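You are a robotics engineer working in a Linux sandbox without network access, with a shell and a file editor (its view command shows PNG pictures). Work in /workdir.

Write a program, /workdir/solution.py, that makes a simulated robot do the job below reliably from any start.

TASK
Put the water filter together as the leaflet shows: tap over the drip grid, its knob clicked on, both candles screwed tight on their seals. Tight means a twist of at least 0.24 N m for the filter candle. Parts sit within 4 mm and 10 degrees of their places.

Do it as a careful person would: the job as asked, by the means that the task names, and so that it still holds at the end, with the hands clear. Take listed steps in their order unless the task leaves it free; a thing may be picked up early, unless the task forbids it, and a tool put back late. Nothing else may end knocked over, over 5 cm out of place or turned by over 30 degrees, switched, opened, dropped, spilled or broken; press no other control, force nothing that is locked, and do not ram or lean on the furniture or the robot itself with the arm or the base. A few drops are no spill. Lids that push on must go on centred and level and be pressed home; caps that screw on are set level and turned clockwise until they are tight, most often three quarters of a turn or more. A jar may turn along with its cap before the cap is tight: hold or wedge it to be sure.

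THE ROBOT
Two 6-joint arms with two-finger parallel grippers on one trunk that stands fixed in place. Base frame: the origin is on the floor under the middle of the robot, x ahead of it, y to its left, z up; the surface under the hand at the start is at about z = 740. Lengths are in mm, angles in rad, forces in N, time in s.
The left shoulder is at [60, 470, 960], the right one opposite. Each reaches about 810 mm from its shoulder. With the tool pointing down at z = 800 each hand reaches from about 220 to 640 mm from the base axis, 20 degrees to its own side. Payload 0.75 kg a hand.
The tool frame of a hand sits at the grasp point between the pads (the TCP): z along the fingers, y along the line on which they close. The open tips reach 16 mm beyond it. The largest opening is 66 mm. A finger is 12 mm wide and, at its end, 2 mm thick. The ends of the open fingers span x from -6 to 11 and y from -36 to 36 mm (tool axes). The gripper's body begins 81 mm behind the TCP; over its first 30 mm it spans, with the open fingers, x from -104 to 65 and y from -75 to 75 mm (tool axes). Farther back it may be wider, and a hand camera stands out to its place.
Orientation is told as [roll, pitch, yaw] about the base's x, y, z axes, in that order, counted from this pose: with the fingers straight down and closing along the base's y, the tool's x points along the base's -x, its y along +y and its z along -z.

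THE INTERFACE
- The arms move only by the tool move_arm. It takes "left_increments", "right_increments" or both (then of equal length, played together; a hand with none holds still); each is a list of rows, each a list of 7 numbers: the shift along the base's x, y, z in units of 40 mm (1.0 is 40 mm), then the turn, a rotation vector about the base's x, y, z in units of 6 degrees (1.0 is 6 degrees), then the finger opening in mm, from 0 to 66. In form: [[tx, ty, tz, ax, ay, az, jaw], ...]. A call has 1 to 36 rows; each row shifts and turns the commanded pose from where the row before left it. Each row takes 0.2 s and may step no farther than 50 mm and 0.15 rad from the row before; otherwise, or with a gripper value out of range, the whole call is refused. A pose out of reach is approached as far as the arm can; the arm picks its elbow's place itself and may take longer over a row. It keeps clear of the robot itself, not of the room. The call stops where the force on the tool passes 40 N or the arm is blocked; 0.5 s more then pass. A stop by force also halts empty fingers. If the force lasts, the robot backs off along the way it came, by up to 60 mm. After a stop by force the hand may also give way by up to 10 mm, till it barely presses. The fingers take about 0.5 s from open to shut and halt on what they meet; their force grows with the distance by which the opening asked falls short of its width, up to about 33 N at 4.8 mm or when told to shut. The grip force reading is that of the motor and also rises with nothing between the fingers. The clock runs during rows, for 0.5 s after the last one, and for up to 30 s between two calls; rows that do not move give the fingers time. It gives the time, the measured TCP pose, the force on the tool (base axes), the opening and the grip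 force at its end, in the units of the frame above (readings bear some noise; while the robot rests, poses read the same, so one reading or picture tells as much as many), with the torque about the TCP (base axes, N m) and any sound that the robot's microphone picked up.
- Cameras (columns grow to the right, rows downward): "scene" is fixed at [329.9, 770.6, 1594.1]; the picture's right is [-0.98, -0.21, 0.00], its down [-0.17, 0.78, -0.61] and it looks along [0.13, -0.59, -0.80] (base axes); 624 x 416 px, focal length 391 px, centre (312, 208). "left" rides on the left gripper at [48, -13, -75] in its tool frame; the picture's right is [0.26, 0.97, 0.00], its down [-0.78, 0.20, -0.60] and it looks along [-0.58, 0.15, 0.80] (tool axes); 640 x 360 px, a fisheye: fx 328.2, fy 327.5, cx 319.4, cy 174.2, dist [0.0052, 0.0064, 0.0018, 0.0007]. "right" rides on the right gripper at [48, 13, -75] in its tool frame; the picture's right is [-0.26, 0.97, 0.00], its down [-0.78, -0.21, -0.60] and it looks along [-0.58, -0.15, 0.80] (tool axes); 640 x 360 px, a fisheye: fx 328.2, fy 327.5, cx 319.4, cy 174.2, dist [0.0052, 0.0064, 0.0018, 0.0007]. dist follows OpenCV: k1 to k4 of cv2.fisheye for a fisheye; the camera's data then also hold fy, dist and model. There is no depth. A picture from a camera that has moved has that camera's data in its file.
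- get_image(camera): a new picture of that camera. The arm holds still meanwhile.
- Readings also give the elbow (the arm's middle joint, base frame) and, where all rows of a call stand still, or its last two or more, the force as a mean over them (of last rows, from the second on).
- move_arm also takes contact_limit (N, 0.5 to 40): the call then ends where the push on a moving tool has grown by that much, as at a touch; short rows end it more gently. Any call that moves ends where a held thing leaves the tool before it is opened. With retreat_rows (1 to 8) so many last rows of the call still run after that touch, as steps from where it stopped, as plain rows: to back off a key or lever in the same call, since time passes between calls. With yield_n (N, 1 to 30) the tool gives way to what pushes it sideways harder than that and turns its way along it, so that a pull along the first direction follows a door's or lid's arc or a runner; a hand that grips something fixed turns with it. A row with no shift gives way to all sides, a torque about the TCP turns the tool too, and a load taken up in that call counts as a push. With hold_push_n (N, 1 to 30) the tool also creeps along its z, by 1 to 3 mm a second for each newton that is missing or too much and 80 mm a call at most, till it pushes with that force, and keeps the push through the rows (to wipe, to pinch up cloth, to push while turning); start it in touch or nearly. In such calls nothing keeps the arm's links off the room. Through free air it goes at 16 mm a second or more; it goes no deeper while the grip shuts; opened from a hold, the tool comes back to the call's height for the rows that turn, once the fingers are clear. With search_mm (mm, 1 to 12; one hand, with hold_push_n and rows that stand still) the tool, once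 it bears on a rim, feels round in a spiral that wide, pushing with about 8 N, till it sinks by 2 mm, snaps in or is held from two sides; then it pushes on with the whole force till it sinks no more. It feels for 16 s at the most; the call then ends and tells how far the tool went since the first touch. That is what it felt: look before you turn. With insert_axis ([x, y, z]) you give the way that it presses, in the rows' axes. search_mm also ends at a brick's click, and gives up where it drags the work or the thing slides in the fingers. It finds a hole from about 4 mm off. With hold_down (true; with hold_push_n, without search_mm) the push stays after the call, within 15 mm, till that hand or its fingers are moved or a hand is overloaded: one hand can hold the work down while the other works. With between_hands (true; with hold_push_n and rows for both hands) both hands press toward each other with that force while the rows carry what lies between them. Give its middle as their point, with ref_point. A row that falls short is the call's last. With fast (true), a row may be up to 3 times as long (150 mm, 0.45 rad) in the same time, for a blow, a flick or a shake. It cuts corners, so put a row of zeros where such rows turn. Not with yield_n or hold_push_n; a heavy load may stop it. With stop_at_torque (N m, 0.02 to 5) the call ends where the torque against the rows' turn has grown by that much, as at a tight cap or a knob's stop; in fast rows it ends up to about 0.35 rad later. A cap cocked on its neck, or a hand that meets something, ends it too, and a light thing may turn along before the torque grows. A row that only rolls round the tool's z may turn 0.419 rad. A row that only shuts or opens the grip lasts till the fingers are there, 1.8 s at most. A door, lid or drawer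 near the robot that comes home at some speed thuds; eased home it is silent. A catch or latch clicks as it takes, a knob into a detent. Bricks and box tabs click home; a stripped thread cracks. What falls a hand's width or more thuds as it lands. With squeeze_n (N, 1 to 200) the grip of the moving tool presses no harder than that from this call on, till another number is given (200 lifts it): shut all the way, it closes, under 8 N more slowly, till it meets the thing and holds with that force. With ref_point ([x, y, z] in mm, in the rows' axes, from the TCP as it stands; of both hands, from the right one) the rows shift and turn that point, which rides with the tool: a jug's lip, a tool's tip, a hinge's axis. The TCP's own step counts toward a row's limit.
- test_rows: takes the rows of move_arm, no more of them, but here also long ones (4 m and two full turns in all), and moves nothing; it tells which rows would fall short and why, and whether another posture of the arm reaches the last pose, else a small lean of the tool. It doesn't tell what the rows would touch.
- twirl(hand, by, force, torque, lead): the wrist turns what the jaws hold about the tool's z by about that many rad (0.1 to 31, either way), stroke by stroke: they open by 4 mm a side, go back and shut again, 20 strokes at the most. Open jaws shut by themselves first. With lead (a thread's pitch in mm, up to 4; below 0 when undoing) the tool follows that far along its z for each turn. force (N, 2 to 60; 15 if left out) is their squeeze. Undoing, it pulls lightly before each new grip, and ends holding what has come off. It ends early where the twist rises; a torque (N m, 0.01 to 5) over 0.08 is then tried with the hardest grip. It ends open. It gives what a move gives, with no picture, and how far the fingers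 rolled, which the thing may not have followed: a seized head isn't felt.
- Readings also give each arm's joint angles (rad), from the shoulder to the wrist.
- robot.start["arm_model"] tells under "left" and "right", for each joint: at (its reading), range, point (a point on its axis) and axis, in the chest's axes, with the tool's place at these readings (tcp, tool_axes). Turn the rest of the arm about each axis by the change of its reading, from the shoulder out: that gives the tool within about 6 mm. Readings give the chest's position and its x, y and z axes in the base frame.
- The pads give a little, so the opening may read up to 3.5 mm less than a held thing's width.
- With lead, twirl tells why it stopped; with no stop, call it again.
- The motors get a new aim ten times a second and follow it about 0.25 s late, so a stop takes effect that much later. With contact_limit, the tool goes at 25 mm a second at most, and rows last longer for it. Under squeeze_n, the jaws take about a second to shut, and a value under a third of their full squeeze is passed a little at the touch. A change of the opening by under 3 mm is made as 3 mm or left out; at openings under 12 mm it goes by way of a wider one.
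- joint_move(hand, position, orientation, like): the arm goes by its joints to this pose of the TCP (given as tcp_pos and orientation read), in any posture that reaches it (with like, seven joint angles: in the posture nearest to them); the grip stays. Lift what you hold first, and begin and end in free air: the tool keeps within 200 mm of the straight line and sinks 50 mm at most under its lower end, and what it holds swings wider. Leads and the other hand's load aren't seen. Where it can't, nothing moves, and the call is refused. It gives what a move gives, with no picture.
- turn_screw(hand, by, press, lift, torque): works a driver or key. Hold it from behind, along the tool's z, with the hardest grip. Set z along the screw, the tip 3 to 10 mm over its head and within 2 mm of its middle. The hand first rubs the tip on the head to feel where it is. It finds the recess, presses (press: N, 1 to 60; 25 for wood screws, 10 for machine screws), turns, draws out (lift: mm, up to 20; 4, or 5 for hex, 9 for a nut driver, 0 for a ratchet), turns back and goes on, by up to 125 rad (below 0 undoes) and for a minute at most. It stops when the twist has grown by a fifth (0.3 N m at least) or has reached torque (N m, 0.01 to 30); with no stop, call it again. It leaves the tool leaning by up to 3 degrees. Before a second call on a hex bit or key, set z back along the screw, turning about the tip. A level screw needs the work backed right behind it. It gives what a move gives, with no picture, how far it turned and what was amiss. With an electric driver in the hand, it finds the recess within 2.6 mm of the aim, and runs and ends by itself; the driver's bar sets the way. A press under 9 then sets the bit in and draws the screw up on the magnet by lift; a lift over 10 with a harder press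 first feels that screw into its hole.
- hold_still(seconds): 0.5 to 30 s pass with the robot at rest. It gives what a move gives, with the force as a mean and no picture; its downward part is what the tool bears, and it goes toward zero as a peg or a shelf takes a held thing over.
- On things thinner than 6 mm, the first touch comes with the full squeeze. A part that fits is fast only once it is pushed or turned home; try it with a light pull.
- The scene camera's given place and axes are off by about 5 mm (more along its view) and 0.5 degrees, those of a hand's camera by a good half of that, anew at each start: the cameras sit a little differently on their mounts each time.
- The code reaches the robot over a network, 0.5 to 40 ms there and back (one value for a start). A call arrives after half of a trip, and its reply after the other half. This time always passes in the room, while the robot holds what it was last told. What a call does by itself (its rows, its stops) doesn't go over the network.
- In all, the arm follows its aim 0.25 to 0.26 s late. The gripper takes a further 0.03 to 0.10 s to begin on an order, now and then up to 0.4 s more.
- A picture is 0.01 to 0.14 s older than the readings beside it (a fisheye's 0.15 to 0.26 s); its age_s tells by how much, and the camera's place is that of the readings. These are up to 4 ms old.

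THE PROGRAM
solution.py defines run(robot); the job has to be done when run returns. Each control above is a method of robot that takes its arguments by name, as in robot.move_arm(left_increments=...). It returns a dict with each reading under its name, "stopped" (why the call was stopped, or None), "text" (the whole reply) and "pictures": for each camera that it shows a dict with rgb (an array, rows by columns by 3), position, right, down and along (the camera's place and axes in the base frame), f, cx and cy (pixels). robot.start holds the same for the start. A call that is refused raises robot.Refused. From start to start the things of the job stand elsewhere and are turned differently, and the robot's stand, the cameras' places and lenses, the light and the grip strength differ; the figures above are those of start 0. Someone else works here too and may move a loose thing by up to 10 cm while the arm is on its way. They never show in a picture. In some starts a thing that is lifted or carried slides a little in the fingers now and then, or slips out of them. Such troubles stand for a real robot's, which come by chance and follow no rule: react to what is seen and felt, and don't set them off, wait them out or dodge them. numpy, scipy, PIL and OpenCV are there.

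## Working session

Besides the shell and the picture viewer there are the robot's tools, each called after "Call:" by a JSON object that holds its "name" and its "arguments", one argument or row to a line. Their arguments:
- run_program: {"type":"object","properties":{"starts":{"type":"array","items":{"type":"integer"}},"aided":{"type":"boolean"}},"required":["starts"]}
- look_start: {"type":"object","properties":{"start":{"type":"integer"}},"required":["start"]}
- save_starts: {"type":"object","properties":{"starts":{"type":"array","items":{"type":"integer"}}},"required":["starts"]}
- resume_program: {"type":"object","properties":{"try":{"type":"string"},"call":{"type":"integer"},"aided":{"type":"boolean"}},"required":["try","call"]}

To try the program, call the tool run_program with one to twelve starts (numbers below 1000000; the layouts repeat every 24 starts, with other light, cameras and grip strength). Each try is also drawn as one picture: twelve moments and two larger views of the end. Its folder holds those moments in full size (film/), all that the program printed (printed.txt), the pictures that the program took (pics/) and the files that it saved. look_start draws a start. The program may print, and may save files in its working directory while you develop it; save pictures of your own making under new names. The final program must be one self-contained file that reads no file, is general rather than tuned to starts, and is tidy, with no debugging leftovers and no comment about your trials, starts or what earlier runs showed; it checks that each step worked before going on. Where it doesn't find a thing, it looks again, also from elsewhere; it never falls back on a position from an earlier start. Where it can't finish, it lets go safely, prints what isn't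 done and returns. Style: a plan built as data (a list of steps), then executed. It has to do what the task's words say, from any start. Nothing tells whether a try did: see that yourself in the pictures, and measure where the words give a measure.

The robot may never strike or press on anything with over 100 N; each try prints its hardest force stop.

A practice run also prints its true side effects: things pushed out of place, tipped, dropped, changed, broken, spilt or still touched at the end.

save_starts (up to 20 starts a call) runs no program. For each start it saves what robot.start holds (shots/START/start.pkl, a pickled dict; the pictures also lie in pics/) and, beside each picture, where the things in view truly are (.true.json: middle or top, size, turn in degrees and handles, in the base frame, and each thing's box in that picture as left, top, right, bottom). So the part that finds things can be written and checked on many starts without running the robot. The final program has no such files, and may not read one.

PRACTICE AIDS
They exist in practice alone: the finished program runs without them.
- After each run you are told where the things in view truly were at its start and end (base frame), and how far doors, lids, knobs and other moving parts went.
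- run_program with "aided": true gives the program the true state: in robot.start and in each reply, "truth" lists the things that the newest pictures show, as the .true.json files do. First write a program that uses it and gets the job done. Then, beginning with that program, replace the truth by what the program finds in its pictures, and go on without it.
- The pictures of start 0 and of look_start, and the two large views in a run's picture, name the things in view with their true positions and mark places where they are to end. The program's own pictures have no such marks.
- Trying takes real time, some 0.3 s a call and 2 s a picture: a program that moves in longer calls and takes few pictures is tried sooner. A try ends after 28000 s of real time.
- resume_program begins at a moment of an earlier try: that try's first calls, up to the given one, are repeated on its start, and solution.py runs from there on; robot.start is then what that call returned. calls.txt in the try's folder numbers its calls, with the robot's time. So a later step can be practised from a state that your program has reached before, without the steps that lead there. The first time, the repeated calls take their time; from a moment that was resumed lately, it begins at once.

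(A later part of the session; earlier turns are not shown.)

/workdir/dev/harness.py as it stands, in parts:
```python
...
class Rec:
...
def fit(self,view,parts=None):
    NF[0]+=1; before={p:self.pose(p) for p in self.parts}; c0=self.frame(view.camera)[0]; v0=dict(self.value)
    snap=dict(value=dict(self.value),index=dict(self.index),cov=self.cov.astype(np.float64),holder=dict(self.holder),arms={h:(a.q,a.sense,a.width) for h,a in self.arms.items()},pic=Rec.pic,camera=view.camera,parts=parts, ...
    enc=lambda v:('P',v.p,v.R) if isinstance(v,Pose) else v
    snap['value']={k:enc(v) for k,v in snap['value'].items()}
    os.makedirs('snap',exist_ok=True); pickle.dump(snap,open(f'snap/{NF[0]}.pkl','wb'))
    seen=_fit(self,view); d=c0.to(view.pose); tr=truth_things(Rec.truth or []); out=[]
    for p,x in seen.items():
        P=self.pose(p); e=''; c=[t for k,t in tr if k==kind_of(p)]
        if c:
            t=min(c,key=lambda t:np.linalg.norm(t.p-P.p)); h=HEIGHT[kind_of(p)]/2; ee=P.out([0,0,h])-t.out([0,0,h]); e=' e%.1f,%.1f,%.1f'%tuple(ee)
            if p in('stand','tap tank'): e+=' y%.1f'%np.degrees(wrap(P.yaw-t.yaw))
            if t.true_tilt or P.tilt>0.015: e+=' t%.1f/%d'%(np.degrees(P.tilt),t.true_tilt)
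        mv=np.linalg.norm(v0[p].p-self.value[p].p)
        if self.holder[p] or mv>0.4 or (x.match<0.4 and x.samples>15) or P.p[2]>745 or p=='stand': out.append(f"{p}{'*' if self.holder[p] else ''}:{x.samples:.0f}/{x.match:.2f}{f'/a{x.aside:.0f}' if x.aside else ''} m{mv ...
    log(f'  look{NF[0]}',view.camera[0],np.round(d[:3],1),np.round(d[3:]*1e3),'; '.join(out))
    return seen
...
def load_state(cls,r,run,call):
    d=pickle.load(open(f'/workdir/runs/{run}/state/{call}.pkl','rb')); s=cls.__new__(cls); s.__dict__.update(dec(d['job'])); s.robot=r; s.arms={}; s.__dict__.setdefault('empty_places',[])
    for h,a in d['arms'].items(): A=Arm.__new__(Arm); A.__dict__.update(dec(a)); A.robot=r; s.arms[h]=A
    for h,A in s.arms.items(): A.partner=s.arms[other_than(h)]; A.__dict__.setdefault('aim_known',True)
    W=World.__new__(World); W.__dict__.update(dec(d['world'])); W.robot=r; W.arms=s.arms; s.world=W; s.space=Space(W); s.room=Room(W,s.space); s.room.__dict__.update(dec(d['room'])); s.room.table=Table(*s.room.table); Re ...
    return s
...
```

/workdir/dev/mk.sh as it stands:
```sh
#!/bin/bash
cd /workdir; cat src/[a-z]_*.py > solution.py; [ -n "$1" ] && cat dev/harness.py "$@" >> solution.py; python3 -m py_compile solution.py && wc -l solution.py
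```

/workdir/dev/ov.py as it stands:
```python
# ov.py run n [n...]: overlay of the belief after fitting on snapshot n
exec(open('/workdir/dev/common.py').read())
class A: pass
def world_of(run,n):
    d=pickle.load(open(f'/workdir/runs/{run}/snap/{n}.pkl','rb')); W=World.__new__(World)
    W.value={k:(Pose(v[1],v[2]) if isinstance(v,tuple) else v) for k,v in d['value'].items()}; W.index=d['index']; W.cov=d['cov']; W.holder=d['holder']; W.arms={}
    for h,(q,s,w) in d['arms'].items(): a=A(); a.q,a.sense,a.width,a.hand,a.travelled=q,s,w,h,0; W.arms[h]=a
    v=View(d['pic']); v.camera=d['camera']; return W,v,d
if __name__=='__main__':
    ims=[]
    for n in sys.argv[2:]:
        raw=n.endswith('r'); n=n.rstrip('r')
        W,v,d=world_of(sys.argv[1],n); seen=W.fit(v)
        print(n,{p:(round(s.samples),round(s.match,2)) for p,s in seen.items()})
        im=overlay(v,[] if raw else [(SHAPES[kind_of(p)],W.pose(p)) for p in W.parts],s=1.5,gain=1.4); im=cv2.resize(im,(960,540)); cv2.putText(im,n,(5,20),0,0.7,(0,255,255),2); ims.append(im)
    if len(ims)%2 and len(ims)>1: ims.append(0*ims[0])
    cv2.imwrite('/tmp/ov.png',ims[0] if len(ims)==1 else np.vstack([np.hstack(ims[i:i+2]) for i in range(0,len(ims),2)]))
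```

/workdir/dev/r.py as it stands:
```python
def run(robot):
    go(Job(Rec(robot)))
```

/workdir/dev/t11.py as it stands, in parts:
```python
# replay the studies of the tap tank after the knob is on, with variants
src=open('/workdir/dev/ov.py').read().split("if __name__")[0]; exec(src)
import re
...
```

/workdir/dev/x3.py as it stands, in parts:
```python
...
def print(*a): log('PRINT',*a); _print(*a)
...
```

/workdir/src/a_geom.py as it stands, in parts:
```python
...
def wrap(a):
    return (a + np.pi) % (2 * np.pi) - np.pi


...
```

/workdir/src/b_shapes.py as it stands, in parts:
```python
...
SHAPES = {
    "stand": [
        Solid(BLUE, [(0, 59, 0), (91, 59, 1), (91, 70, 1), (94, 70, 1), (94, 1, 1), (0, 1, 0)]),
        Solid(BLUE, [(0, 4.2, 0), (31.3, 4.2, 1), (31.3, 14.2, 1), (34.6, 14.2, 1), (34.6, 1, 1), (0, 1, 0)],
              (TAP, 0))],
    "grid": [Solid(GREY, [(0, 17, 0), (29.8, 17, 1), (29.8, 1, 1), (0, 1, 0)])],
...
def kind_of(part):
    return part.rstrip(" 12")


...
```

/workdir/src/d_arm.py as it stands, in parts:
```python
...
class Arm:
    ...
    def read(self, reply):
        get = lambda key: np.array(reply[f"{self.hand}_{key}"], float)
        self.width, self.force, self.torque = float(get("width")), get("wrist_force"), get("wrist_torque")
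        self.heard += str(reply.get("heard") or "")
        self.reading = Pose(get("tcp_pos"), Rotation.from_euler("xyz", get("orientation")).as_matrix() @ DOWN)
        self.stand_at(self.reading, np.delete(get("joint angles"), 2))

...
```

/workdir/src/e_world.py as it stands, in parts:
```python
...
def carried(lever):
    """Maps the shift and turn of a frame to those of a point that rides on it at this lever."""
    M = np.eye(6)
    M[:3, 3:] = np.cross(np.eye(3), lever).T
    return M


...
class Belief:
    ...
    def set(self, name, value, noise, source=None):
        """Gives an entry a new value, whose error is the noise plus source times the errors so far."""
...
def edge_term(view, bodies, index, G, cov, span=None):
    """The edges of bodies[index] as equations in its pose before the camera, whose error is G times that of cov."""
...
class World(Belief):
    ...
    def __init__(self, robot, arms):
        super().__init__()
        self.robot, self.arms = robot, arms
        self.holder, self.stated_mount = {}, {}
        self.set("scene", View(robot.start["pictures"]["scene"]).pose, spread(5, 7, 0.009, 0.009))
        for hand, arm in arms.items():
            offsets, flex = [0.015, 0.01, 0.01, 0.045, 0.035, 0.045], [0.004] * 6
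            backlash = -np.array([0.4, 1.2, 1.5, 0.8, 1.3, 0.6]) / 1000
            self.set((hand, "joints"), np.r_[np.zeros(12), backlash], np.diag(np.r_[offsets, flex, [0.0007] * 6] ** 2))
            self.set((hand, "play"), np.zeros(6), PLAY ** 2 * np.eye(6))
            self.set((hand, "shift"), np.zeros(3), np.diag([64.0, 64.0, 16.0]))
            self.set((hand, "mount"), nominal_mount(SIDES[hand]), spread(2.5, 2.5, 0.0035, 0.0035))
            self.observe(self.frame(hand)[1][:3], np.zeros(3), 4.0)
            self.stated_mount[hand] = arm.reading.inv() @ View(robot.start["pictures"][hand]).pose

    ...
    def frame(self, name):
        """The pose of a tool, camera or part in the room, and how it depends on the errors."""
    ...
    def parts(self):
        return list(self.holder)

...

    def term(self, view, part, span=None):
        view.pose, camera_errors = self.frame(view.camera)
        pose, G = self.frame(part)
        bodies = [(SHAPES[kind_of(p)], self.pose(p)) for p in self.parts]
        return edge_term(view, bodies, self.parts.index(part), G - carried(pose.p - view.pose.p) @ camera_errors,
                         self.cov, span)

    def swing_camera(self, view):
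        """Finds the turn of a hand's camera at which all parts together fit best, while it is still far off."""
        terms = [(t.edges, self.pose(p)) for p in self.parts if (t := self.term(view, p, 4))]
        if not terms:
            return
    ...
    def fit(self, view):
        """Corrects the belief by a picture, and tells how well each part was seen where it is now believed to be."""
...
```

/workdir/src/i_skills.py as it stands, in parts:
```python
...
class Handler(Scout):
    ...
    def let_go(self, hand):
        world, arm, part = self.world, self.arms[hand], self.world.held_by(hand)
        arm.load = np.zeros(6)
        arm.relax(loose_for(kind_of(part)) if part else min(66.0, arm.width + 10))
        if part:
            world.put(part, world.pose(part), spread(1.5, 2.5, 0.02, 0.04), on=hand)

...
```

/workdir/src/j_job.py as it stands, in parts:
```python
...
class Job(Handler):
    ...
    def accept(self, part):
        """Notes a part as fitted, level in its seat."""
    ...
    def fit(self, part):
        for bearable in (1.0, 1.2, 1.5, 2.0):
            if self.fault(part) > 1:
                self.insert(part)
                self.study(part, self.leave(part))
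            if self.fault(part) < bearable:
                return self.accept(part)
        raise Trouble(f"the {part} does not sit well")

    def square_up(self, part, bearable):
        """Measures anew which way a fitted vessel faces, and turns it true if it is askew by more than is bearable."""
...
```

View /workdir/runs/048_start4017/film.png

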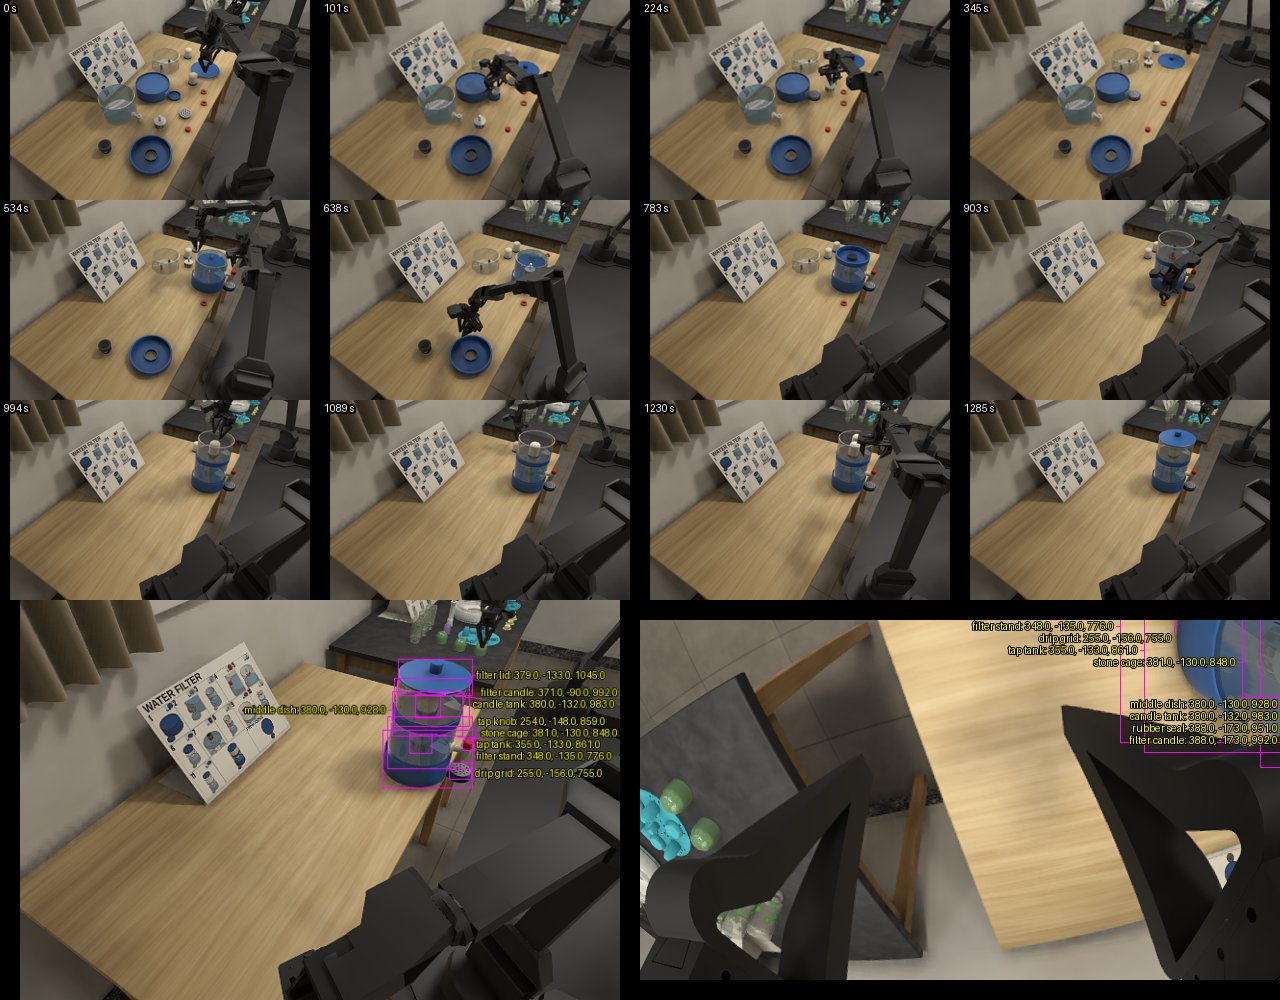

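```bash
cd /workdir; python3 - <<'EOF'
import re
p='src/e_world.py'; s=open(p).read()
s=s.replace("""        self.holder, self.stated_mount = {}, {}
""","""        self.holder, self.stated_mount, self.marked = {}, {}, set()
""")
s=s.replace("""    def term(self, view, part, span=None):
        view.pose, camera_errors = self.frame(view.camera)
        pose, G = self.frame(part)
        bodies = [(SHAPES[kind_of(p)], self.pose(p)) for p in self.parts]
        return edge_term(view, bodies, self.parts.index(part), G - carried(pose.p - view.pose.p) @ camera_errors,
                         self.cov, span)
""","""    def term(self, view, part, span=None):
        \"\"\"The edges of a part in a picture. If it is marked, another part on it tells the way that it faces.\"\"\"
        view.pose, camera_errors = self.frame(view.camera)
        pose, G = self.frame(part)
        bodies = [(SHAPES[kind_of(p)], self.pose(p)) for p in self.parts]
        term = edge_term(view, bodies, self.parts.index(part), G - carried(pose.p - view.pose.p) @ camera_errors,
                         self.cov, span)
        if term and part in self.marked:
            return term._replace(strengths=term.strengths * ~term.aside[:, None], contrast=term.contrast * ~term.aside)
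        return term
""")
open(p,'w').write(s)
p='src/j_job.py'; s=open(p).read()
s=s.replace("""        self.accept(part)
        self.let_go(helper)
""","""        self.accept(part)
        self.world.marked.add(tank)
        self.let_go(helper)
""")
open(p,'w').write(s)
p='dev/harness.py'; s=open(p).read()
s=s.replace("W.robot=r; W.arms=s.arms;","W.robot=r; W.__dict__.setdefault('marked',set()); W.arms=s.arms;")
s=s.replace("camera=view.camera,parts=parts,truth=Rec.truth)","camera=view.camera,parts=parts,truth=Rec.truth,marked=set(self.marked))")
open(p,'w').write(s)
p='dev/ov.py'; s=open(p).read()
s=s.replace("W.arms={}","W.arms={}; W.marked=d.get('marked',set())")
open(p,'w').write(s)
EOF
diff -r src dev/src_bak10; awk 'length>120' src/*.py | head; dev/mk.sh dev/x3.py dev/r.py; OMP_NUM_THREADS=1 python3 - <<'EOF'
import sys
src=open('/workdir/dev/ov.py').read().split("if __name__")[0]; exec(src)
for m in (set(),{'tap tank'}):
    W,v,d=world_of('049_start4010','75'); W.marked=m; s=W.fit(v); print(np.degrees(wrap(W.pose('tap tank').yaw-W.pose('stand').yaw)),s['knob'])
EOF
```

```text
diff -r src/e_world.py dev/src_bak10/e_world.py
117c117
<         self.holder, self.stated_mount, self.marked = {}, {}, set()
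---
>         self.holder, self.stated_mount = {}, {}
236d235
<         """The edges of a part in a picture. If it is marked, another part on it tells the way that it faces."""
240c239
<         term = edge_term(view, bodies, self.parts.index(part), G - carried(pose.p - view.pose.p) @ camera_errors,
---
>         return edge_term(view, bodies, self.parts.index(part), G - carried(pose.p - view.pose.p) @ camera_errors,
242,244d240
<         if term and part in self.marked:
<             return term._replace(strengths=term.strengths * ~term.aside[:, None], contrast=term.contrast * ~term.aside)
<         return term
diff -r src/j_job.py dev/src_bak10/j_job.py
133d132
<         self.world.marked.add(tank)
2508 solution.py
-7.654459174713549 Sighting(samples=np.float64(30.576580524108255), match=np.float64(0.20725633439317556), aside=np.float64(0.0))
-2.686814794969219 Sighting(samples=np.float64(31.27365308962179), match=np.float64(0.4315010881220284), aside=np.float64(0.0))
```

Call:
{"name": "run_program", "arguments": {
  "starts": [4008,4009,4010,4011,4017,4024,4025,4026,4027,4028,4029,4030],
  "aided": true
}}

```text
start 4008: the program ran to its end; ended at 1229 s after 575 calls; force stops 0; side effects: none; picture: runs/050_start4008/film.png
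truly, at the start (base frame, mm): filter stand middle [607.0, 82.0, 776.0], turned -98.0 degrees; drip grid middle [382.0, 85.0, 749.0], turned 97.0 degrees; tap tank middle [663.0, 362.0, 799.0], turned -92.0 degrees; stone cage middle [456.0, 304.0, 774.0], turned 100.0 degrees; middle dish middle [418.0, 458.0, 756.0], turned 85.0 degrees; carbon cartridge middle [586.0, 526.0, 765.0], turned 101.0 degrees; candle tank middle [664.0, -151.0, 788.0], turned -81.0 degrees; filter lid middle [425.0, -275.0, 762.0], turned 86.0 degrees; rubber seal middle [338.0, 12.0, 744.0], turned 75.0 degrees; rubber seal middle [358.0, -71.0, 744.0], turned 77.0 degrees; tap knob middle [365.0, 183.0, 749.0], turned 120.0 degrees; filter candle middle [487.0, -99.0, 776.0], turned 85.0 degrees; filter candle middle [583.0, -337.0, 776.0], turned 81.0 degrees
truly, at the end (base frame, mm): filter stand middle [347.0, -122.0, 776.0], turned -97.0 degrees; drip grid middle [252.0, -111.0, 755.0], turned 103.0 degrees; tap tank middle [355.0, -122.0, 861.0], turned -99.0 degrees; stone cage middle [381.0, -127.0, 848.0], turned 100.0 degrees; middle dish middle [381.0, -125.0, 928.0], turned -66.0 degrees; carbon cartridge middle [381.0, -125.0, 909.0], turned 100.0 degrees; candle tank middle [380.0, -125.0, 983.0], turned -98.0 degrees; filter lid middle [380.0, -124.0, 1045.0], turned 86.0 degrees; tap knob middle [255.0, -106.0, 859.0], turned 163.0 degrees; filter candle middle [374.0, -166.0, 992.0], turned 91.0 degrees; filter candle middle [385.0, -83.0, 992.0], turned 72.0 degrees
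Trouble in 'draw the stand within reach of both hands': the cage is not where it was
The candle 1 is tight, at a twist of 0.50 N m.
The candle 2 is tight, at a twist of 0.59 N m.

start 4009: the program ran to its end; ended at 1274 s after 597 calls; force stops 0; side effects: none; picture: runs/050_start4009/film.png
truly, at the start (base frame, mm): filter stand middle [590.0, 81.0, 776.0], turned -102.0 degrees; drip grid middle [378.0, 78.0, 749.0], turned 99.0 degrees; tap tank middle [661.0, 337.0, 799.0], turned -90.0 degrees; stone cage middle [466.0, 295.0, 774.0], turned 76.0 degrees; middle dish middle [426.0, 451.0, 756.0], turned 100.0 degrees; carbon cartridge middle [652.0, 508.0, 765.0], turned 91.0 degrees; candle tank middle [662.0, -147.0, 788.0], turned -92.0 degrees; filter lid middle [411.0, -269.0, 762.0], turned 95.0 degrees; rubber seal middle [348.0, -6.0, 744.0], turned 79.0 degrees; rubber seal middle [405.0, -94.0, 744.0], turned 98.0 degrees; tap knob middle [394.0, 232.0, 749.0], turned 60.0 degrees; filter candle middle [495.0, -107.0, 776.0], turned 76.0 degrees; filter candle middle [628.0, -296.0, 776.0], turned 90.0 degrees
truly, at the end (base frame, mm): filter stand middle [344.0, -125.0, 776.0], turned -100.0 degrees; drip grid middle [252.0, -108.0, 755.0], turned 116.0 degrees; tap tank middle [352.0, -127.0, 861.0], turned -101.0 degrees; stone cage middle [378.0, -133.0, 848.0], turned 28.0 degrees; middle dish middle [377.0, -133.0, 928.0], turned -51.0 degrees; carbon cartridge middle [378.0, -133.0, 909.0], turned 76.0 degrees; candle tank middle [377.0, -134.0, 983.0], turned -100.0 degrees; filter lid middle [378.0, -135.0, 1045.0], turned 91.0 degrees; rubber seal middle [369.0, -175.0, 951.0], turned 145.0 degrees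; tap knob middle [252.0, -108.0, 859.0], turned 91.0 degrees; filter candle middle [385.0, -93.0, 992.0], turned 63.0 degrees; filter candle middle [369.0, -175.0, 992.0], turned 113.0 degrees
Trouble in 'draw the stand within reach of both hands': the right hand was stopped in row 10 (right hand): the held thing left the tool; the commanded pose is now the measured one
The candle 1 is tight, at a twist of 0.57 N m.
The candle 2 is tight, at a twist of 0.56 N m.

start 4010: the program ran to its end; ended at 1357 s after 645 calls; force stops 3, the hardest at 40 N; side effects: none; picture: runs/050_start4010/film.png
truly, at the start (base frame, mm): filter stand middle [603.0, 88.0, 776.0], turned -102.0 degrees; drip grid middle [388.0, 94.0, 749.0], turned 53.0 degrees; tap tank middle [658.0, 353.0, 799.0], turned -88.0 degrees; stone cage middle [488.0, 316.0, 774.0], turned 90.0 degrees; middle dish middle [406.0, 457.0, 756.0], turned 94.0 degrees; carbon cartridge middle [603.0, 539.0, 765.0], turned 105.0 degrees; candle tank middle [664.0, -157.0, 788.0], turned -90.0 degrees; filter lid middle [450.0, -264.0, 762.0], turned 104.0 degrees; rubber seal middle [376.0, 15.0, 744.0], turned 86.0 degrees; rubber seal middle [345.0, -38.0, 744.0], turned 94.0 degrees; tap knob middle [347.0, 286.0, 749.0], turned 102.0 degrees; filter candle middle [446.0, -100.0, 776.0], turned 86.0 degrees; filter candle middle [626.0, -328.0, 776.0], turned 65.0 degrees
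truly, at the end (base frame, mm): filter stand middle [347.0, -123.0, 776.0], turned -98.0 degrees; drip grid middle [253.0, -110.0, 755.0], turned 62.0 degrees; tap tank middle [354.0, -123.0, 861.0], turned -98.0 degrees; stone cage middle [379.0, -127.0, 848.0], turned 92.0 degrees; middle dish middle [379.0, -126.0, 928.0], turned -53.0 degrees; carbon cartridge middle [378.0, -126.0, 909.0], turned 107.0 degrees; candle tank middle [378.0, -126.0, 983.0], turned -95.0 degrees; filter lid middle [378.0, -126.0, 1045.0], turned 103.0 degrees; tap knob middle [253.0, -110.0, 859.0], turned 162.0 degrees; filter candle middle [381.0, -84.0, 992.0], turned 80.0 degrees; filter candle middle [374.0, -168.0, 992.0], turned 73.0 degrees
Trouble in 'lay the drip grid in the tray': the grid does not go in
Trouble in 'draw the stand within reach of both hands': the seal 2 is not where it was
The candle 1 is tight, at a twist of 0.44 N m.
The candle 2 is tight, at a twist of 0.59 N m.

start 4011: the program ran to its end; ended at 1303 s after 611 calls; force stops 0; side effects: none; picture: runs/050_start4011/film.png
truly, at the start (base frame, mm): filter stand middle [625.0, 101.0, 776.0], turned -81.0 degrees; drip grid middle [420.0, 142.0, 749.0], turned 120.0 degrees; tap tank middle [661.0, 354.0, 799.0], turned -92.0 degrees; stone cage middle [465.0, 272.0, 774.0], turned 71.0 degrees; middle dish middle [422.0, 448.0, 756.0], turned 97.0 degrees; carbon cartridge middle [578.0, 526.0, 765.0], turned 108.0 degrees; candle tank middle [649.0, -144.0, 788.0], turned -97.0 degrees; filter lid middle [408.0, -251.0, 762.0], turned 97.0 degrees; rubber seal middle [367.0, 20.0, 744.0], turned 82.0 degrees; rubber seal middle [341.0, -102.0, 744.0], turned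 121.0 degrees; tap knob middle [363.0, 221.0, 749.0], turned 84.0 degrees; filter candle middle [477.0, -88.0, 776.0], turned 100.0 degrees; filter candle middle [625.0, -344.0, 776.0], turned 125.0 degrees
truly, at the end (base frame, mm): filter stand middle [345.0, -131.0, 776.0], turned -82.0 degrees; drip grid middle [252.0, -145.0, 755.0], turned 102.0 degrees; tap tank middle [353.0, -131.0, 861.0], turned -79.0 degrees; stone cage middle [377.0, -125.0, 848.0], turned 72.0 degrees; middle dish middle [378.0, -124.0, 928.0], turned -51.0 degrees; carbon cartridge middle [377.0, -123.0, 909.0], turned 108.0 degrees; candle tank middle [376.0, -124.0, 983.0], turned -80.0 degrees; filter lid middle [376.0, -124.0, 1045.0], turned 97.0 degrees; rubber seal middle [383.0, -165.0, 951.0], turned -155.0 degrees; tap knob middle [253.0, -151.0, 859.0], turned 148.0 degrees; filter candle middle [384.0, -166.0, 992.0], turned 145.0 degrees; filter candle middle [369.0, -83.0, 992.0], turned 132.0 degrees
The candle 1 is tight, at a twist of 0.47 N m.
The candle 2 is tight, at a twist of 0.45 N m.

start 4017: the program ran to its end; ended at 1190 s after 551 calls; force stops 0; side effects: none; picture: runs/050_start4017/film.png
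truly, at the start (base frame, mm): filter stand middle [591.0, 91.0, 776.0], turned -80.0 degrees; drip grid middle [389.0, 165.0, 749.0], turned 110.0 degrees; tap tank middle [665.0, 315.0, 799.0], turned -91.0 degrees; stone cage middle [469.0, 282.0, 774.0], turned 73.0 degrees; middle dish middle [416.0, 447.0, 756.0], turned 92.0 degrees; carbon cartridge middle [600.0, 522.0, 765.0], turned 93.0 degrees; candle tank middle [678.0, -144.0, 788.0], turned -98.0 degrees; filter lid middle [441.0, -245.0, 762.0], turned 78.0 degrees; rubber seal middle [336.0, 42.0, 744.0], turned 64.0 degrees; rubber seal middle [370.0, -42.0, 744.0], turned 88.0 degrees; tap knob middle [337.0, 245.0, 749.0], turned 100.0 degrees; filter candle middle [460.0, -87.0, 776.0], turned 102.0 degrees; filter candle middle [602.0, -328.0, 776.0], turned 72.0 degrees
truly, at the end (base frame, mm): filter stand middle [352.0, -135.0, 776.0], turned -79.0 degrees; drip grid middle [259.0, -153.0, 755.0], turned 106.0 degrees; tap tank middle [359.0, -134.0, 861.0], turned -80.0 degrees; stone cage middle [384.0, -129.0, 848.0], turned 44.0 degrees; middle dish middle [385.0, -130.0, 928.0], turned -59.0 degrees; carbon cartridge middle [384.0, -130.0, 909.0], turned 92.0 degrees; candle tank middle [384.0, -131.0, 983.0], turned -79.0 degrees; filter lid middle [383.0, -132.0, 1045.0], turned 78.0 degrees; rubber seal middle [391.0, -173.0, 951.0], turned 160.0 degrees; tap knob middle [259.0, -151.0, 859.0], turned 159.0 degrees; filter candle middle [392.0, -172.0, 992.0], turned 144.0 degrees; filter candle middle [375.0, -90.0, 992.0], turned 78.0 degrees
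Trouble in 'draw the stand within reach of both hands': the lid is not where it was
The candle 1 is tight, at a twist of 0.44 N m.
The candle 2 is tight, at a twist of 0.52 N m.

start 4024: the program ran to its end; ended at 1244 s after 573 calls; force stops 0; side effects: none; picture: runs/050_start4024/film.png
truly, at the start (base frame, mm): filter stand middle [631.0, 123.0, 776.0], turned -86.0 degrees; drip grid middle [362.0, 188.0, 749.0], turned 74.0 degrees; tap tank middle [660.0, 361.0, 799.0], turned -92.0 degrees; stone cage middle [485.0, 290.0, 774.0], turned 64.0 degrees; middle dish middle [407.0, 453.0, 756.0], turned 88.0 degrees; carbon cartridge middle [638.0, 544.0, 765.0], turned 73.0 degrees; candle tank middle [661.0, -144.0, 788.0], turned -91.0 degrees; filter lid middle [433.0, -254.0, 762.0], turned 94.0 degrees; rubber seal middle [353.0, 43.0, 744.0], turned 69.0 degrees; rubber seal middle [426.0, -30.0, 744.0], turned 55.0 degrees; tap knob middle [408.0, 270.0, 749.0], turned 60.0 degrees; filter candle middle [506.0, -104.0, 776.0], turned 86.0 degrees; filter candle middle [590.0, -303.0, 776.0], turned 98.0 degrees
truly, at the end (base frame, mm): filter stand middle [342.0, -129.0, 776.0], turned -82.0 degrees; drip grid middle [248.0, -144.0, 755.0], turned 70.0 degrees; tap tank middle [349.0, -127.0, 861.0], turned -82.0 degrees; stone cage middle [375.0, -123.0, 848.0], turned 37.0 degrees; middle dish middle [375.0, -121.0, 928.0], turned -65.0 degrees; carbon cartridge middle [375.0, -122.0, 909.0], turned 72.0 degrees; candle tank middle [374.0, -121.0, 983.0], turned -82.0 degrees; filter lid middle [374.0, -120.0, 1045.0], turned 89.0 degrees; tap knob middle [248.0, -141.0, 859.0], turned 107.0 degrees; filter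 candle middle [380.0, -163.0, 992.0], turned 94.0 degrees; filter candle middle [368.0, -80.0, 992.0], turned 115.0 degrees
The candle 1 is tight, at a twist of 0.52 N m.
The candle 2 is tight, at a twist of 0.56 N m.

start 4025: the program ran to its end; ended at 1208 s after 562 calls; force stops 0; side effects: none; picture: runs/050_start4025/film.png
truly, at the start (base frame, mm): filter stand middle [574.0, 63.0, 776.0], turned -94.0 degrees; drip grid middle [365.0, 110.0, 749.0], turned 56.0 degrees; tap tank middle [667.0, 312.0, 799.0], turned -87.0 degrees; stone cage middle [475.0, 289.0, 774.0], turned 68.0 degrees; middle dish middle [404.0, 440.0, 756.0], turned 89.0 degrees; carbon cartridge middle [731.0, 468.0, 765.0], turned 120.0 degrees; candle tank middle [681.0, -167.0, 788.0], turned -90.0 degrees; filter lid middle [421.0, -263.0, 762.0], turned 88.0 degrees; rubber seal middle [332.0, -1.0, 744.0], turned 89.0 degrees; rubber seal middle [367.0, -131.0, 744.0], turned 116.0 degrees; tap knob middle [394.0, 188.0, 749.0], turned 116.0 degrees; filter candle middle [450.0, -120.0, 776.0], turned 110.0 degrees; filter candle middle [605.0, -313.0, 776.0], turned 94.0 degrees
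truly, at the end (base frame, mm): filter stand middle [344.0, -130.0, 776.0], turned -95.0 degrees; drip grid middle [250.0, -122.0, 755.0], turned 69.0 degrees; tap tank middle [353.0, -130.0, 861.0], turned -97.0 degrees; stone cage middle [378.0, -134.0, 848.0], turned 67.0 degrees; middle dish middle [378.0, -133.0, 928.0], turned -61.0 degrees; carbon cartridge middle [378.0, -133.0, 909.0], turned 89.0 degrees; candle tank middle [377.0, -133.0, 983.0], turned -95.0 degrees; filter lid middle [377.0, -132.0, 1045.0], turned 88.0 degrees; rubber seal middle [373.0, -175.0, 951.0], turned 145.0 degrees; tap knob middle [251.0, -117.0, 859.0], turned 157.0 degrees; filter candle middle [373.0, -175.0, 992.0], turned 119.0 degrees; filter candle middle [380.0, -91.0, 992.0], turned 85.0 degrees
Trouble in 'draw the stand within reach of both hands': the seal 2 is not where it was
The candle 1 is tight, at a twist of 0.52 N m.
The candle 2 is tight, at a twist of 0.47 N m.

start 4026: the program ran to its end; ended at 1362 s after 643 calls; force stops 0; side effects: none; picture: runs/050_start4026/film.png
truly, at the start (base frame, mm): filter stand middle [584.0, 140.0, 776.0], turned -102.0 degrees; drip grid middle [378.0, 248.0, 749.0], turned 72.0 degrees; tap tank middle [606.0, 393.0, 799.0], turned -92.0 degrees; stone cage middle [391.0, 344.0, 774.0], turned 71.0 degrees; middle dish middle [374.0, 492.0, 756.0], turned 91.0 degrees; carbon cartridge middle [603.0, 570.0, 765.0], turned 107.0 degrees; candle tank middle [641.0, -106.0, 788.0], turned -92.0 degrees; filter lid middle [389.0, -201.0, 762.0], turned 92.0 degrees; rubber seal middle [305.0, 125.0, 744.0], turned 65.0 degrees; rubber seal middle [281.0, -15.0, 744.0], turned 77.0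 degrees; tap knob middle [307.0, 278.0, 749.0], turned 109.0 degrees; filter candle middle [395.0, -47.0, 776.0], turned 86.0 degrees; filter candle middle [533.0, -270.0, 776.0], turned 83.0 degrees
truly, at the end (base frame, mm): filter stand middle [349.0, -129.0, 776.0], turned -104.0 degrees; drip grid middle [257.0, -106.0, 755.0], turned 69.0 degrees; tap tank middle [355.0, -131.0, 861.0], turned -106.0 degrees; stone cage middle [380.0, -138.0, 848.0], turned 54.0 degrees; middle dish middle [379.0, -139.0, 928.0], turned -121.0 degrees; carbon cartridge middle [380.0, -140.0, 909.0], turned 104.0 degrees; candle tank middle [379.0, -141.0, 983.0], turned -104.0 degrees; filter lid middle [379.0, -142.0, 1045.0], turned 92.0 degrees; rubber seal middle [388.0, -100.0, 951.0], turned 120.0 degrees; rubber seal middle [369.0, -182.0, 951.0], turned -61.0 degrees; tap knob middle [257.0, -103.0, 859.0], turned 166.0 degrees; filter candle middle [369.0, -181.0, 992.0], turned 90.0 degrees; filter candle middle [389.0, -100.0, 992.0], turned 57.0 degrees
The candle 1 is tight, at a twist of 0.50 N m.
The candle 2 is tight, at a twist of 0.44 N m.

start 4027: the program ran to its end; ended at 1305 s after 616 calls; force stops 0; side effects: none; picture: runs/050_start4027/film.png
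truly, at the start (base frame, mm): filter stand middle [577.0, 70.0, 776.0], turned -88.0 degrees; drip grid middle [357.0, 178.0, 749.0], turned 86.0 degrees; tap tank middle [649.0, 345.0, 799.0], turned -90.0 degrees; stone cage middle [451.0, 294.0, 774.0], turned 66.0 degrees; middle dish middle [430.0, 462.0, 756.0], turned 84.0 degrees; carbon cartridge middle [712.0, 491.0, 765.0], turned 123.0 degrees; candle tank middle [667.0, -153.0, 788.0], turned -91.0 degrees; filter lid middle [424.0, -300.0, 762.0], turned 78.0 degrees; rubber seal middle [387.0, -20.0, 744.0], turned 100.0 degrees; rubber seal middle [419.0, -143.0, 744.0], turned 95.0 degrees; tap knob middle [367.0, 284.0, 749.0], turned 108.0 degrees; filter candle middle [515.0, -119.0, 776.0], turned 82.0 degrees; filter candle middle [613.0, -345.0, 776.0], turned 56.0 degrees
truly, at the end (base frame, mm): filter stand middle [351.0, -132.0, 776.0], turned -89.0 degrees; drip grid middle [256.0, -133.0, 755.0], turned 83.0 degrees; tap tank middle [358.0, -132.0, 861.0], turned -91.0 degrees; stone cage middle [384.0, -133.0, 848.0], turned 66.0 degrees; middle dish middle [383.0, -133.0, 928.0], turned -69.0 degrees; carbon cartridge middle [383.0, -134.0, 909.0], turned 88.0 degrees; candle tank middle [382.0, -134.0, 983.0], turned -89.0 degrees; filter lid middle [381.0, -134.0, 1045.0], turned 76.0 degrees; rubber seal middle [383.0, -176.0, 951.0], turned 155.0 degrees; tap knob middle [256.0, -130.0, 859.0], turned 164.0 degrees; filter candle middle [383.0, -176.0, 992.0], turned 89.0 degrees; filter candle middle [382.0, -92.0, 992.0], turned 61.0 degrees
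Trouble in 'set the middle dish on the tap tank': the left hand was stopped in row 6 (left hand): the held thing left the tool; the commanded pose is now the measured one
The candle 1 is tight, at a twist of 0.46 N m.
The candle 2 is tight, at a twist of 0.44 N m.

start 4028: the program ran to its end; ended at 1460 s after 670 calls; force stops 0; side effects: none; picture: runs/050_start4028/film.png
truly, at the start (base frame, mm): filter stand middle [560.0, 122.0, 776.0], turned -97.0 degrees; drip grid middle [368.0, 223.0, 749.0], turned 100.0 degrees; tap tank middle [662.0, 342.0, 799.0], turned -89.0 degrees; stone cage middle [466.0, 297.0, 774.0], turned 120.0 degrees; middle dish middle [425.0, 505.0, 756.0], turned 88.0 degrees; carbon cartridge middle [603.0, 487.0, 765.0], turned 121.0 degrees; candle tank middle [650.0, -147.0, 788.0], turned -86.0 degrees; filter lid middle [425.0, -255.0, 762.0], turned 92.0 degrees; rubber seal middle [343.0, 55.0, 744.0], turned 64.0 degrees; rubber seal middle [335.0, -101.0, 744.0], turned 123.0 degrees; tap knob middle [393.0, 371.0, 749.0], turned 61.0 degrees; filter candle middle [494.0, -72.0, 776.0], turned 112.0 degrees; filter candle middle [592.0, -345.0, 776.0], turned 55.0 degrees
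truly, at the end (base frame, mm): filter stand middle [342.0, -131.0, 776.0], turned -100.0 degrees; drip grid middle [249.0, -114.0, 755.0], turned 94.0 degrees; tap tank middle [348.0, -134.0, 861.0], turned -100.0 degrees; stone cage middle [374.0, -139.0, 848.0], turned 123.0 degrees; middle dish middle [374.0, -139.0, 928.0], turned -108.0 degrees; carbon cartridge middle [374.0, -138.0, 909.0], turned 109.0 degrees; candle tank middle [373.0, -140.0, 983.0], turned -97.0 degrees; filter lid middle [374.0, -141.0, 1045.0], turned 91.0 degrees; tap knob middle [248.0, -115.0, 859.0], turned 91.0 degrees; filter candle middle [368.0, -182.0, 992.0], turned 122.0 degrees; filter candle middle [378.0, -98.0, 992.0], turned 37.0 degrees
Trouble in 'hang the cartridge in the dish': the cartridge is not where it was
Trouble in 'hang the cartridge in the dish': the left hand was stopped in row 9 (left hand): the held thing left the tool; the commanded pose is now the measured one
Trouble in 'hang the cartridge in the dish': the left hand was stopped in row 7 (left hand): the held thing left the tool; the commanded pose is now the measured one
The candle 1 is tight, at a twist of 0.46 N m.
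The candle 2 is tight, at a twist of 0.45 N m.

start 4029: the program ran to its end; ended at 1236 s after 572 calls; force stops 0; side effects: none; picture: runs/050_start4029/film.png
truly, at the start (base frame, mm): filter stand middle [618.0, 108.0, 776.0], turned -85.0 degrees; drip grid middle [364.0, 110.0, 749.0], turned 56.0 degrees; tap tank middle [658.0, 339.0, 799.0], turned -96.0 degrees; stone cage middle [467.0, 317.0, 774.0], turned 74.0 degrees; middle dish middle [411.0, 486.0, 756.0], turned 86.0 degrees; carbon cartridge middle [572.0, 534.0, 765.0], turned 111.0 degrees; candle tank middle [658.0, -164.0, 788.0], turned -88.0 degrees; filter lid middle [425.0, -251.0, 762.0], turned 92.0 degrees; rubber seal middle [442.0, 25.0, 744.0], turned 108.0 degrees; rubber seal middle [369.0, 5.0, 744.0], turned 89.0 degrees; tap knob middle [408.0, 182.0, 749.0], turned 82.0 degrees; filter candle middle [442.0, -63.0, 776.0], turned 96.0 degrees; filter candle middle [640.0, -328.0, 776.0], turned 90.0 degrees
truly, at the end (base frame, mm): filter stand middle [349.0, -129.0, 776.0], turned -83.0 degrees; drip grid middle [255.0, -141.0, 755.0], turned 88.0 degrees; tap tank middle [356.0, -128.0, 861.0], turned -83.0 degrees; stone cage middle [382.0, -126.0, 848.0], turned 59.0 degrees; middle dish middle [382.0, -127.0, 928.0], turned -80.0 degrees; carbon cartridge middle [381.0, -127.0, 909.0], turned 111.0 degrees; candle tank middle [381.0, -128.0, 983.0], turned -82.0 degrees; filter lid middle [382.0, -128.0, 1045.0], turned 91.0 degrees; tap knob middle [255.0, -140.0, 859.0], turned 127.0 degrees; filter candle middle [388.0, -169.0, 992.0], turned 133.0 degrees; filter candle middle [375.0, -86.0, 992.0], turned 111.0 degrees
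The candle 1 is tight, at a twist of 0.45 N m.
The candle 2 is tight, at a twist of 0.50 N m.

start 4030: the program ran to its end; ended at 1346 s after 626 calls; force stops 1, the hardest at 40 N; side effects: none; picture: runs/050_start4030/film.png
truly, at the start (base frame, mm): filter stand middle [593.0, 110.0, 776.0], turned -86.0 degrees; drip grid middle [396.0, 190.0, 749.0], turned 114.0 degrees; tap tank middle [672.0, 344.0, 799.0], turned -90.0 degrees; stone cage middle [498.0, 334.0, 774.0], turned 75.0 degrees; middle dish middle [420.0, 489.0, 756.0], turned 94.0 degrees; carbon cartridge middle [603.0, 511.0, 765.0], turned 80.0 degrees; candle tank middle [671.0, -137.0, 788.0], turned -100.0 degrees; filter lid middle [426.0, -292.0, 762.0], turned 100.0 degrees; rubber seal middle [395.0, 97.0, 744.0], turned 88.0 degrees; rubber seal middle [420.0, -90.0, 744.0], turned 95.0 degrees; tap knob middle [346.0, 288.0, 749.0], turned 101.0 degrees; filter candle middle [496.0, -111.0, 776.0], turned 91.0 degrees; filter candle middle [639.0, -310.0, 776.0], turned 76.0 degrees
truly, at the end (base frame, mm): filter stand middle [342.0, -139.0, 776.0], turned -87.0 degrees; drip grid middle [247.0, -145.0, 755.0], turned 138.0 degrees; tap tank middle [351.0, -139.0, 861.0], turned -84.0 degrees; stone cage middle [377.0, -137.0, 848.0], turned 45.0 degrees; middle dish middle [377.0, -138.0, 928.0], turned -102.0 degrees; carbon cartridge middle [377.0, -138.0, 909.0], turned 79.0 degrees; candle tank middle [377.0, -139.0, 983.0], turned -85.0 degrees; filter lid middle [378.0, -138.0, 1045.0], turned 100.0 degrees; tap knob middle [249.0, -149.0, 859.0], turned 162.0 degrees; filter candle middle [374.0, -97.0, 992.0], turned 68.0 degrees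; filter candle middle [381.0, -181.0, 992.0], turned 117.0 degrees
The candle 1 is tight, at a twist of 0.51 N m.
The candle 2 is tight, at a twist of 0.52 N m.
```

```bash
cd /workdir; for r in 4010 4030; do echo "== $r"; grep -n -B4 -A3 "passed its limit" runs/050_start$r/dev.txt | grep -v "TEXT" | cut -c1-230; done
```

```text
== 4010
45- 483 #38 offered [ 3.8 22.6]
46- 483 #38 LOWER grid [[ 0.97 -0.26  0.  ]
47- [ 0.26  0.97  0.  ]
48- [ 0.    0.    1.  ]]
50: 484 #39   mv l 26 [515 106 762] err [ 1.3 -3.9 22.5] [  2 -39   0   5  20   6] F [ 12 -10   4] w 58.1 push stopped in row 4 (left hand): the force on the tool passed its limit a
51- 484 #39 lowered [ 4.1 22.5]
52- 486 #40   mv l 3 [517 102 800] err [-0.7 -0.6 -3.4] [ 1  8 -4  1  0  0] F [ 15 -12   1] w 58.1  
53- 487 #41   mv l 2 [515 107 790] err [-2.   2.4 -5.2] [-1  6  6 -1  2 -4] F [-6  5 -1] w 58.1  
--
61- 499 #48 offered [ 4.  22.4]
62- 499 #48 LOWER grid [[ 0.97 -0.26  0.  ]
63- [ 0.26  0.97  0.  ]
64- [ 0.    0.    1.  ]]
66: 501 #49   mv l 26 [515 105 762] err [ 1.7 -3.8 22. ] [  2 -37  -1   5  19   2] F [11 -9  5] w 58.1 push stopped in row 5 (left hand): the force on the tool passed its limit a
67- 501 #49 lowered [ 4.2 22.6]
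68- 503 #50   mv l 4 [517 101 800] err [-0.9 -1.8 -5.1] [  3  15 -12   1   3   1] F [ 14 -12   0] w 58.1  
69- 505 #51   mv l 2 [515 106 791] err [-0.4  1.7 -3. ] [-1  1  9 -2 -7 -2] F [-11   9  -2] w 58.1  
--
77- 519 #58 offered [ 3.7 18.8]
78- 519 #58 LOWER grid [[ 0.97 -0.26  0.  ]
79- [ 0.26  0.97  0.  ]
80- [ 0.    0.    1.  ]]
82: 522 #59   mv l 26 [516 105 762] err [ 0.2 -4.3 16.2] [  6 -30   4  -1   8   3] F [ 18 -13   4] w 58.1 push stopped in row 12 (left hand): the force on the tool passed its limit 
83- 522 #59 lowered [ 4.4 16.4]
84- 524 #60   mv l 3 [516 100 793] err [ 0.2 -3.  -1.4] [  3   8 -11   4  -1  -2] F [ 9 -8  0] w 58.1  
85- 524 #60 PRINT Trouble in 'lay the drip grid in the tray': the grid does not go in
== 4030
260-1053 #241   look77 right [-0.2  0.  -0.3] [ 4.  1. -0.] stand:138/0.47 m0.4 e-2.0,1.7,0.7 y0.4; tap tank:95/0.42 m0.2 e-1.6,1.7,0.7 y-1.7
261-1056 #242   mv r 4 [ 464 -131  939] err [-0.7  0.4 -0.4] [ 2 -3  7 -1 -7  1] F [-6 -6 -3] w 20.8  
262-1058 #243   mv r 5 [ 463 -131  912] err [-0.3 -0.5  0. ] [ 0  2 -3 -2  6  0] F [-7 -7 -4] w 20.8  
263-1064 #245   mv r 1 [ 463 -130  912] err [ 0.1  0.7 -0.3] [ 0  1  0  2 -2 14] F [ 4  4 15] w 2.9 push 
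265:1067 #246   mv l 1 [ 250 -142  875] err [ 0.2  1.  -1.3] [ 0  1  2 -2  2  3] F [  3 -10   4] w 24.6 push stopped in row 7 (left hand): the force on the tool passed its limit a
266-1067 #246 LEAVE knob
267-1072 #248   mv l 6 [ 250 -140  921] err [-0.3  0.9 -8.3] [-1 10  5  3 -2 -4] F [  5 -16   2] w 34.6  
268-1075 #250   mv r 7 [ 463 -129  959] err [-1.3 -0.3 -5.3] [  1   7   6   0  -1 -13] F [7 6 2] w 12.6  
```

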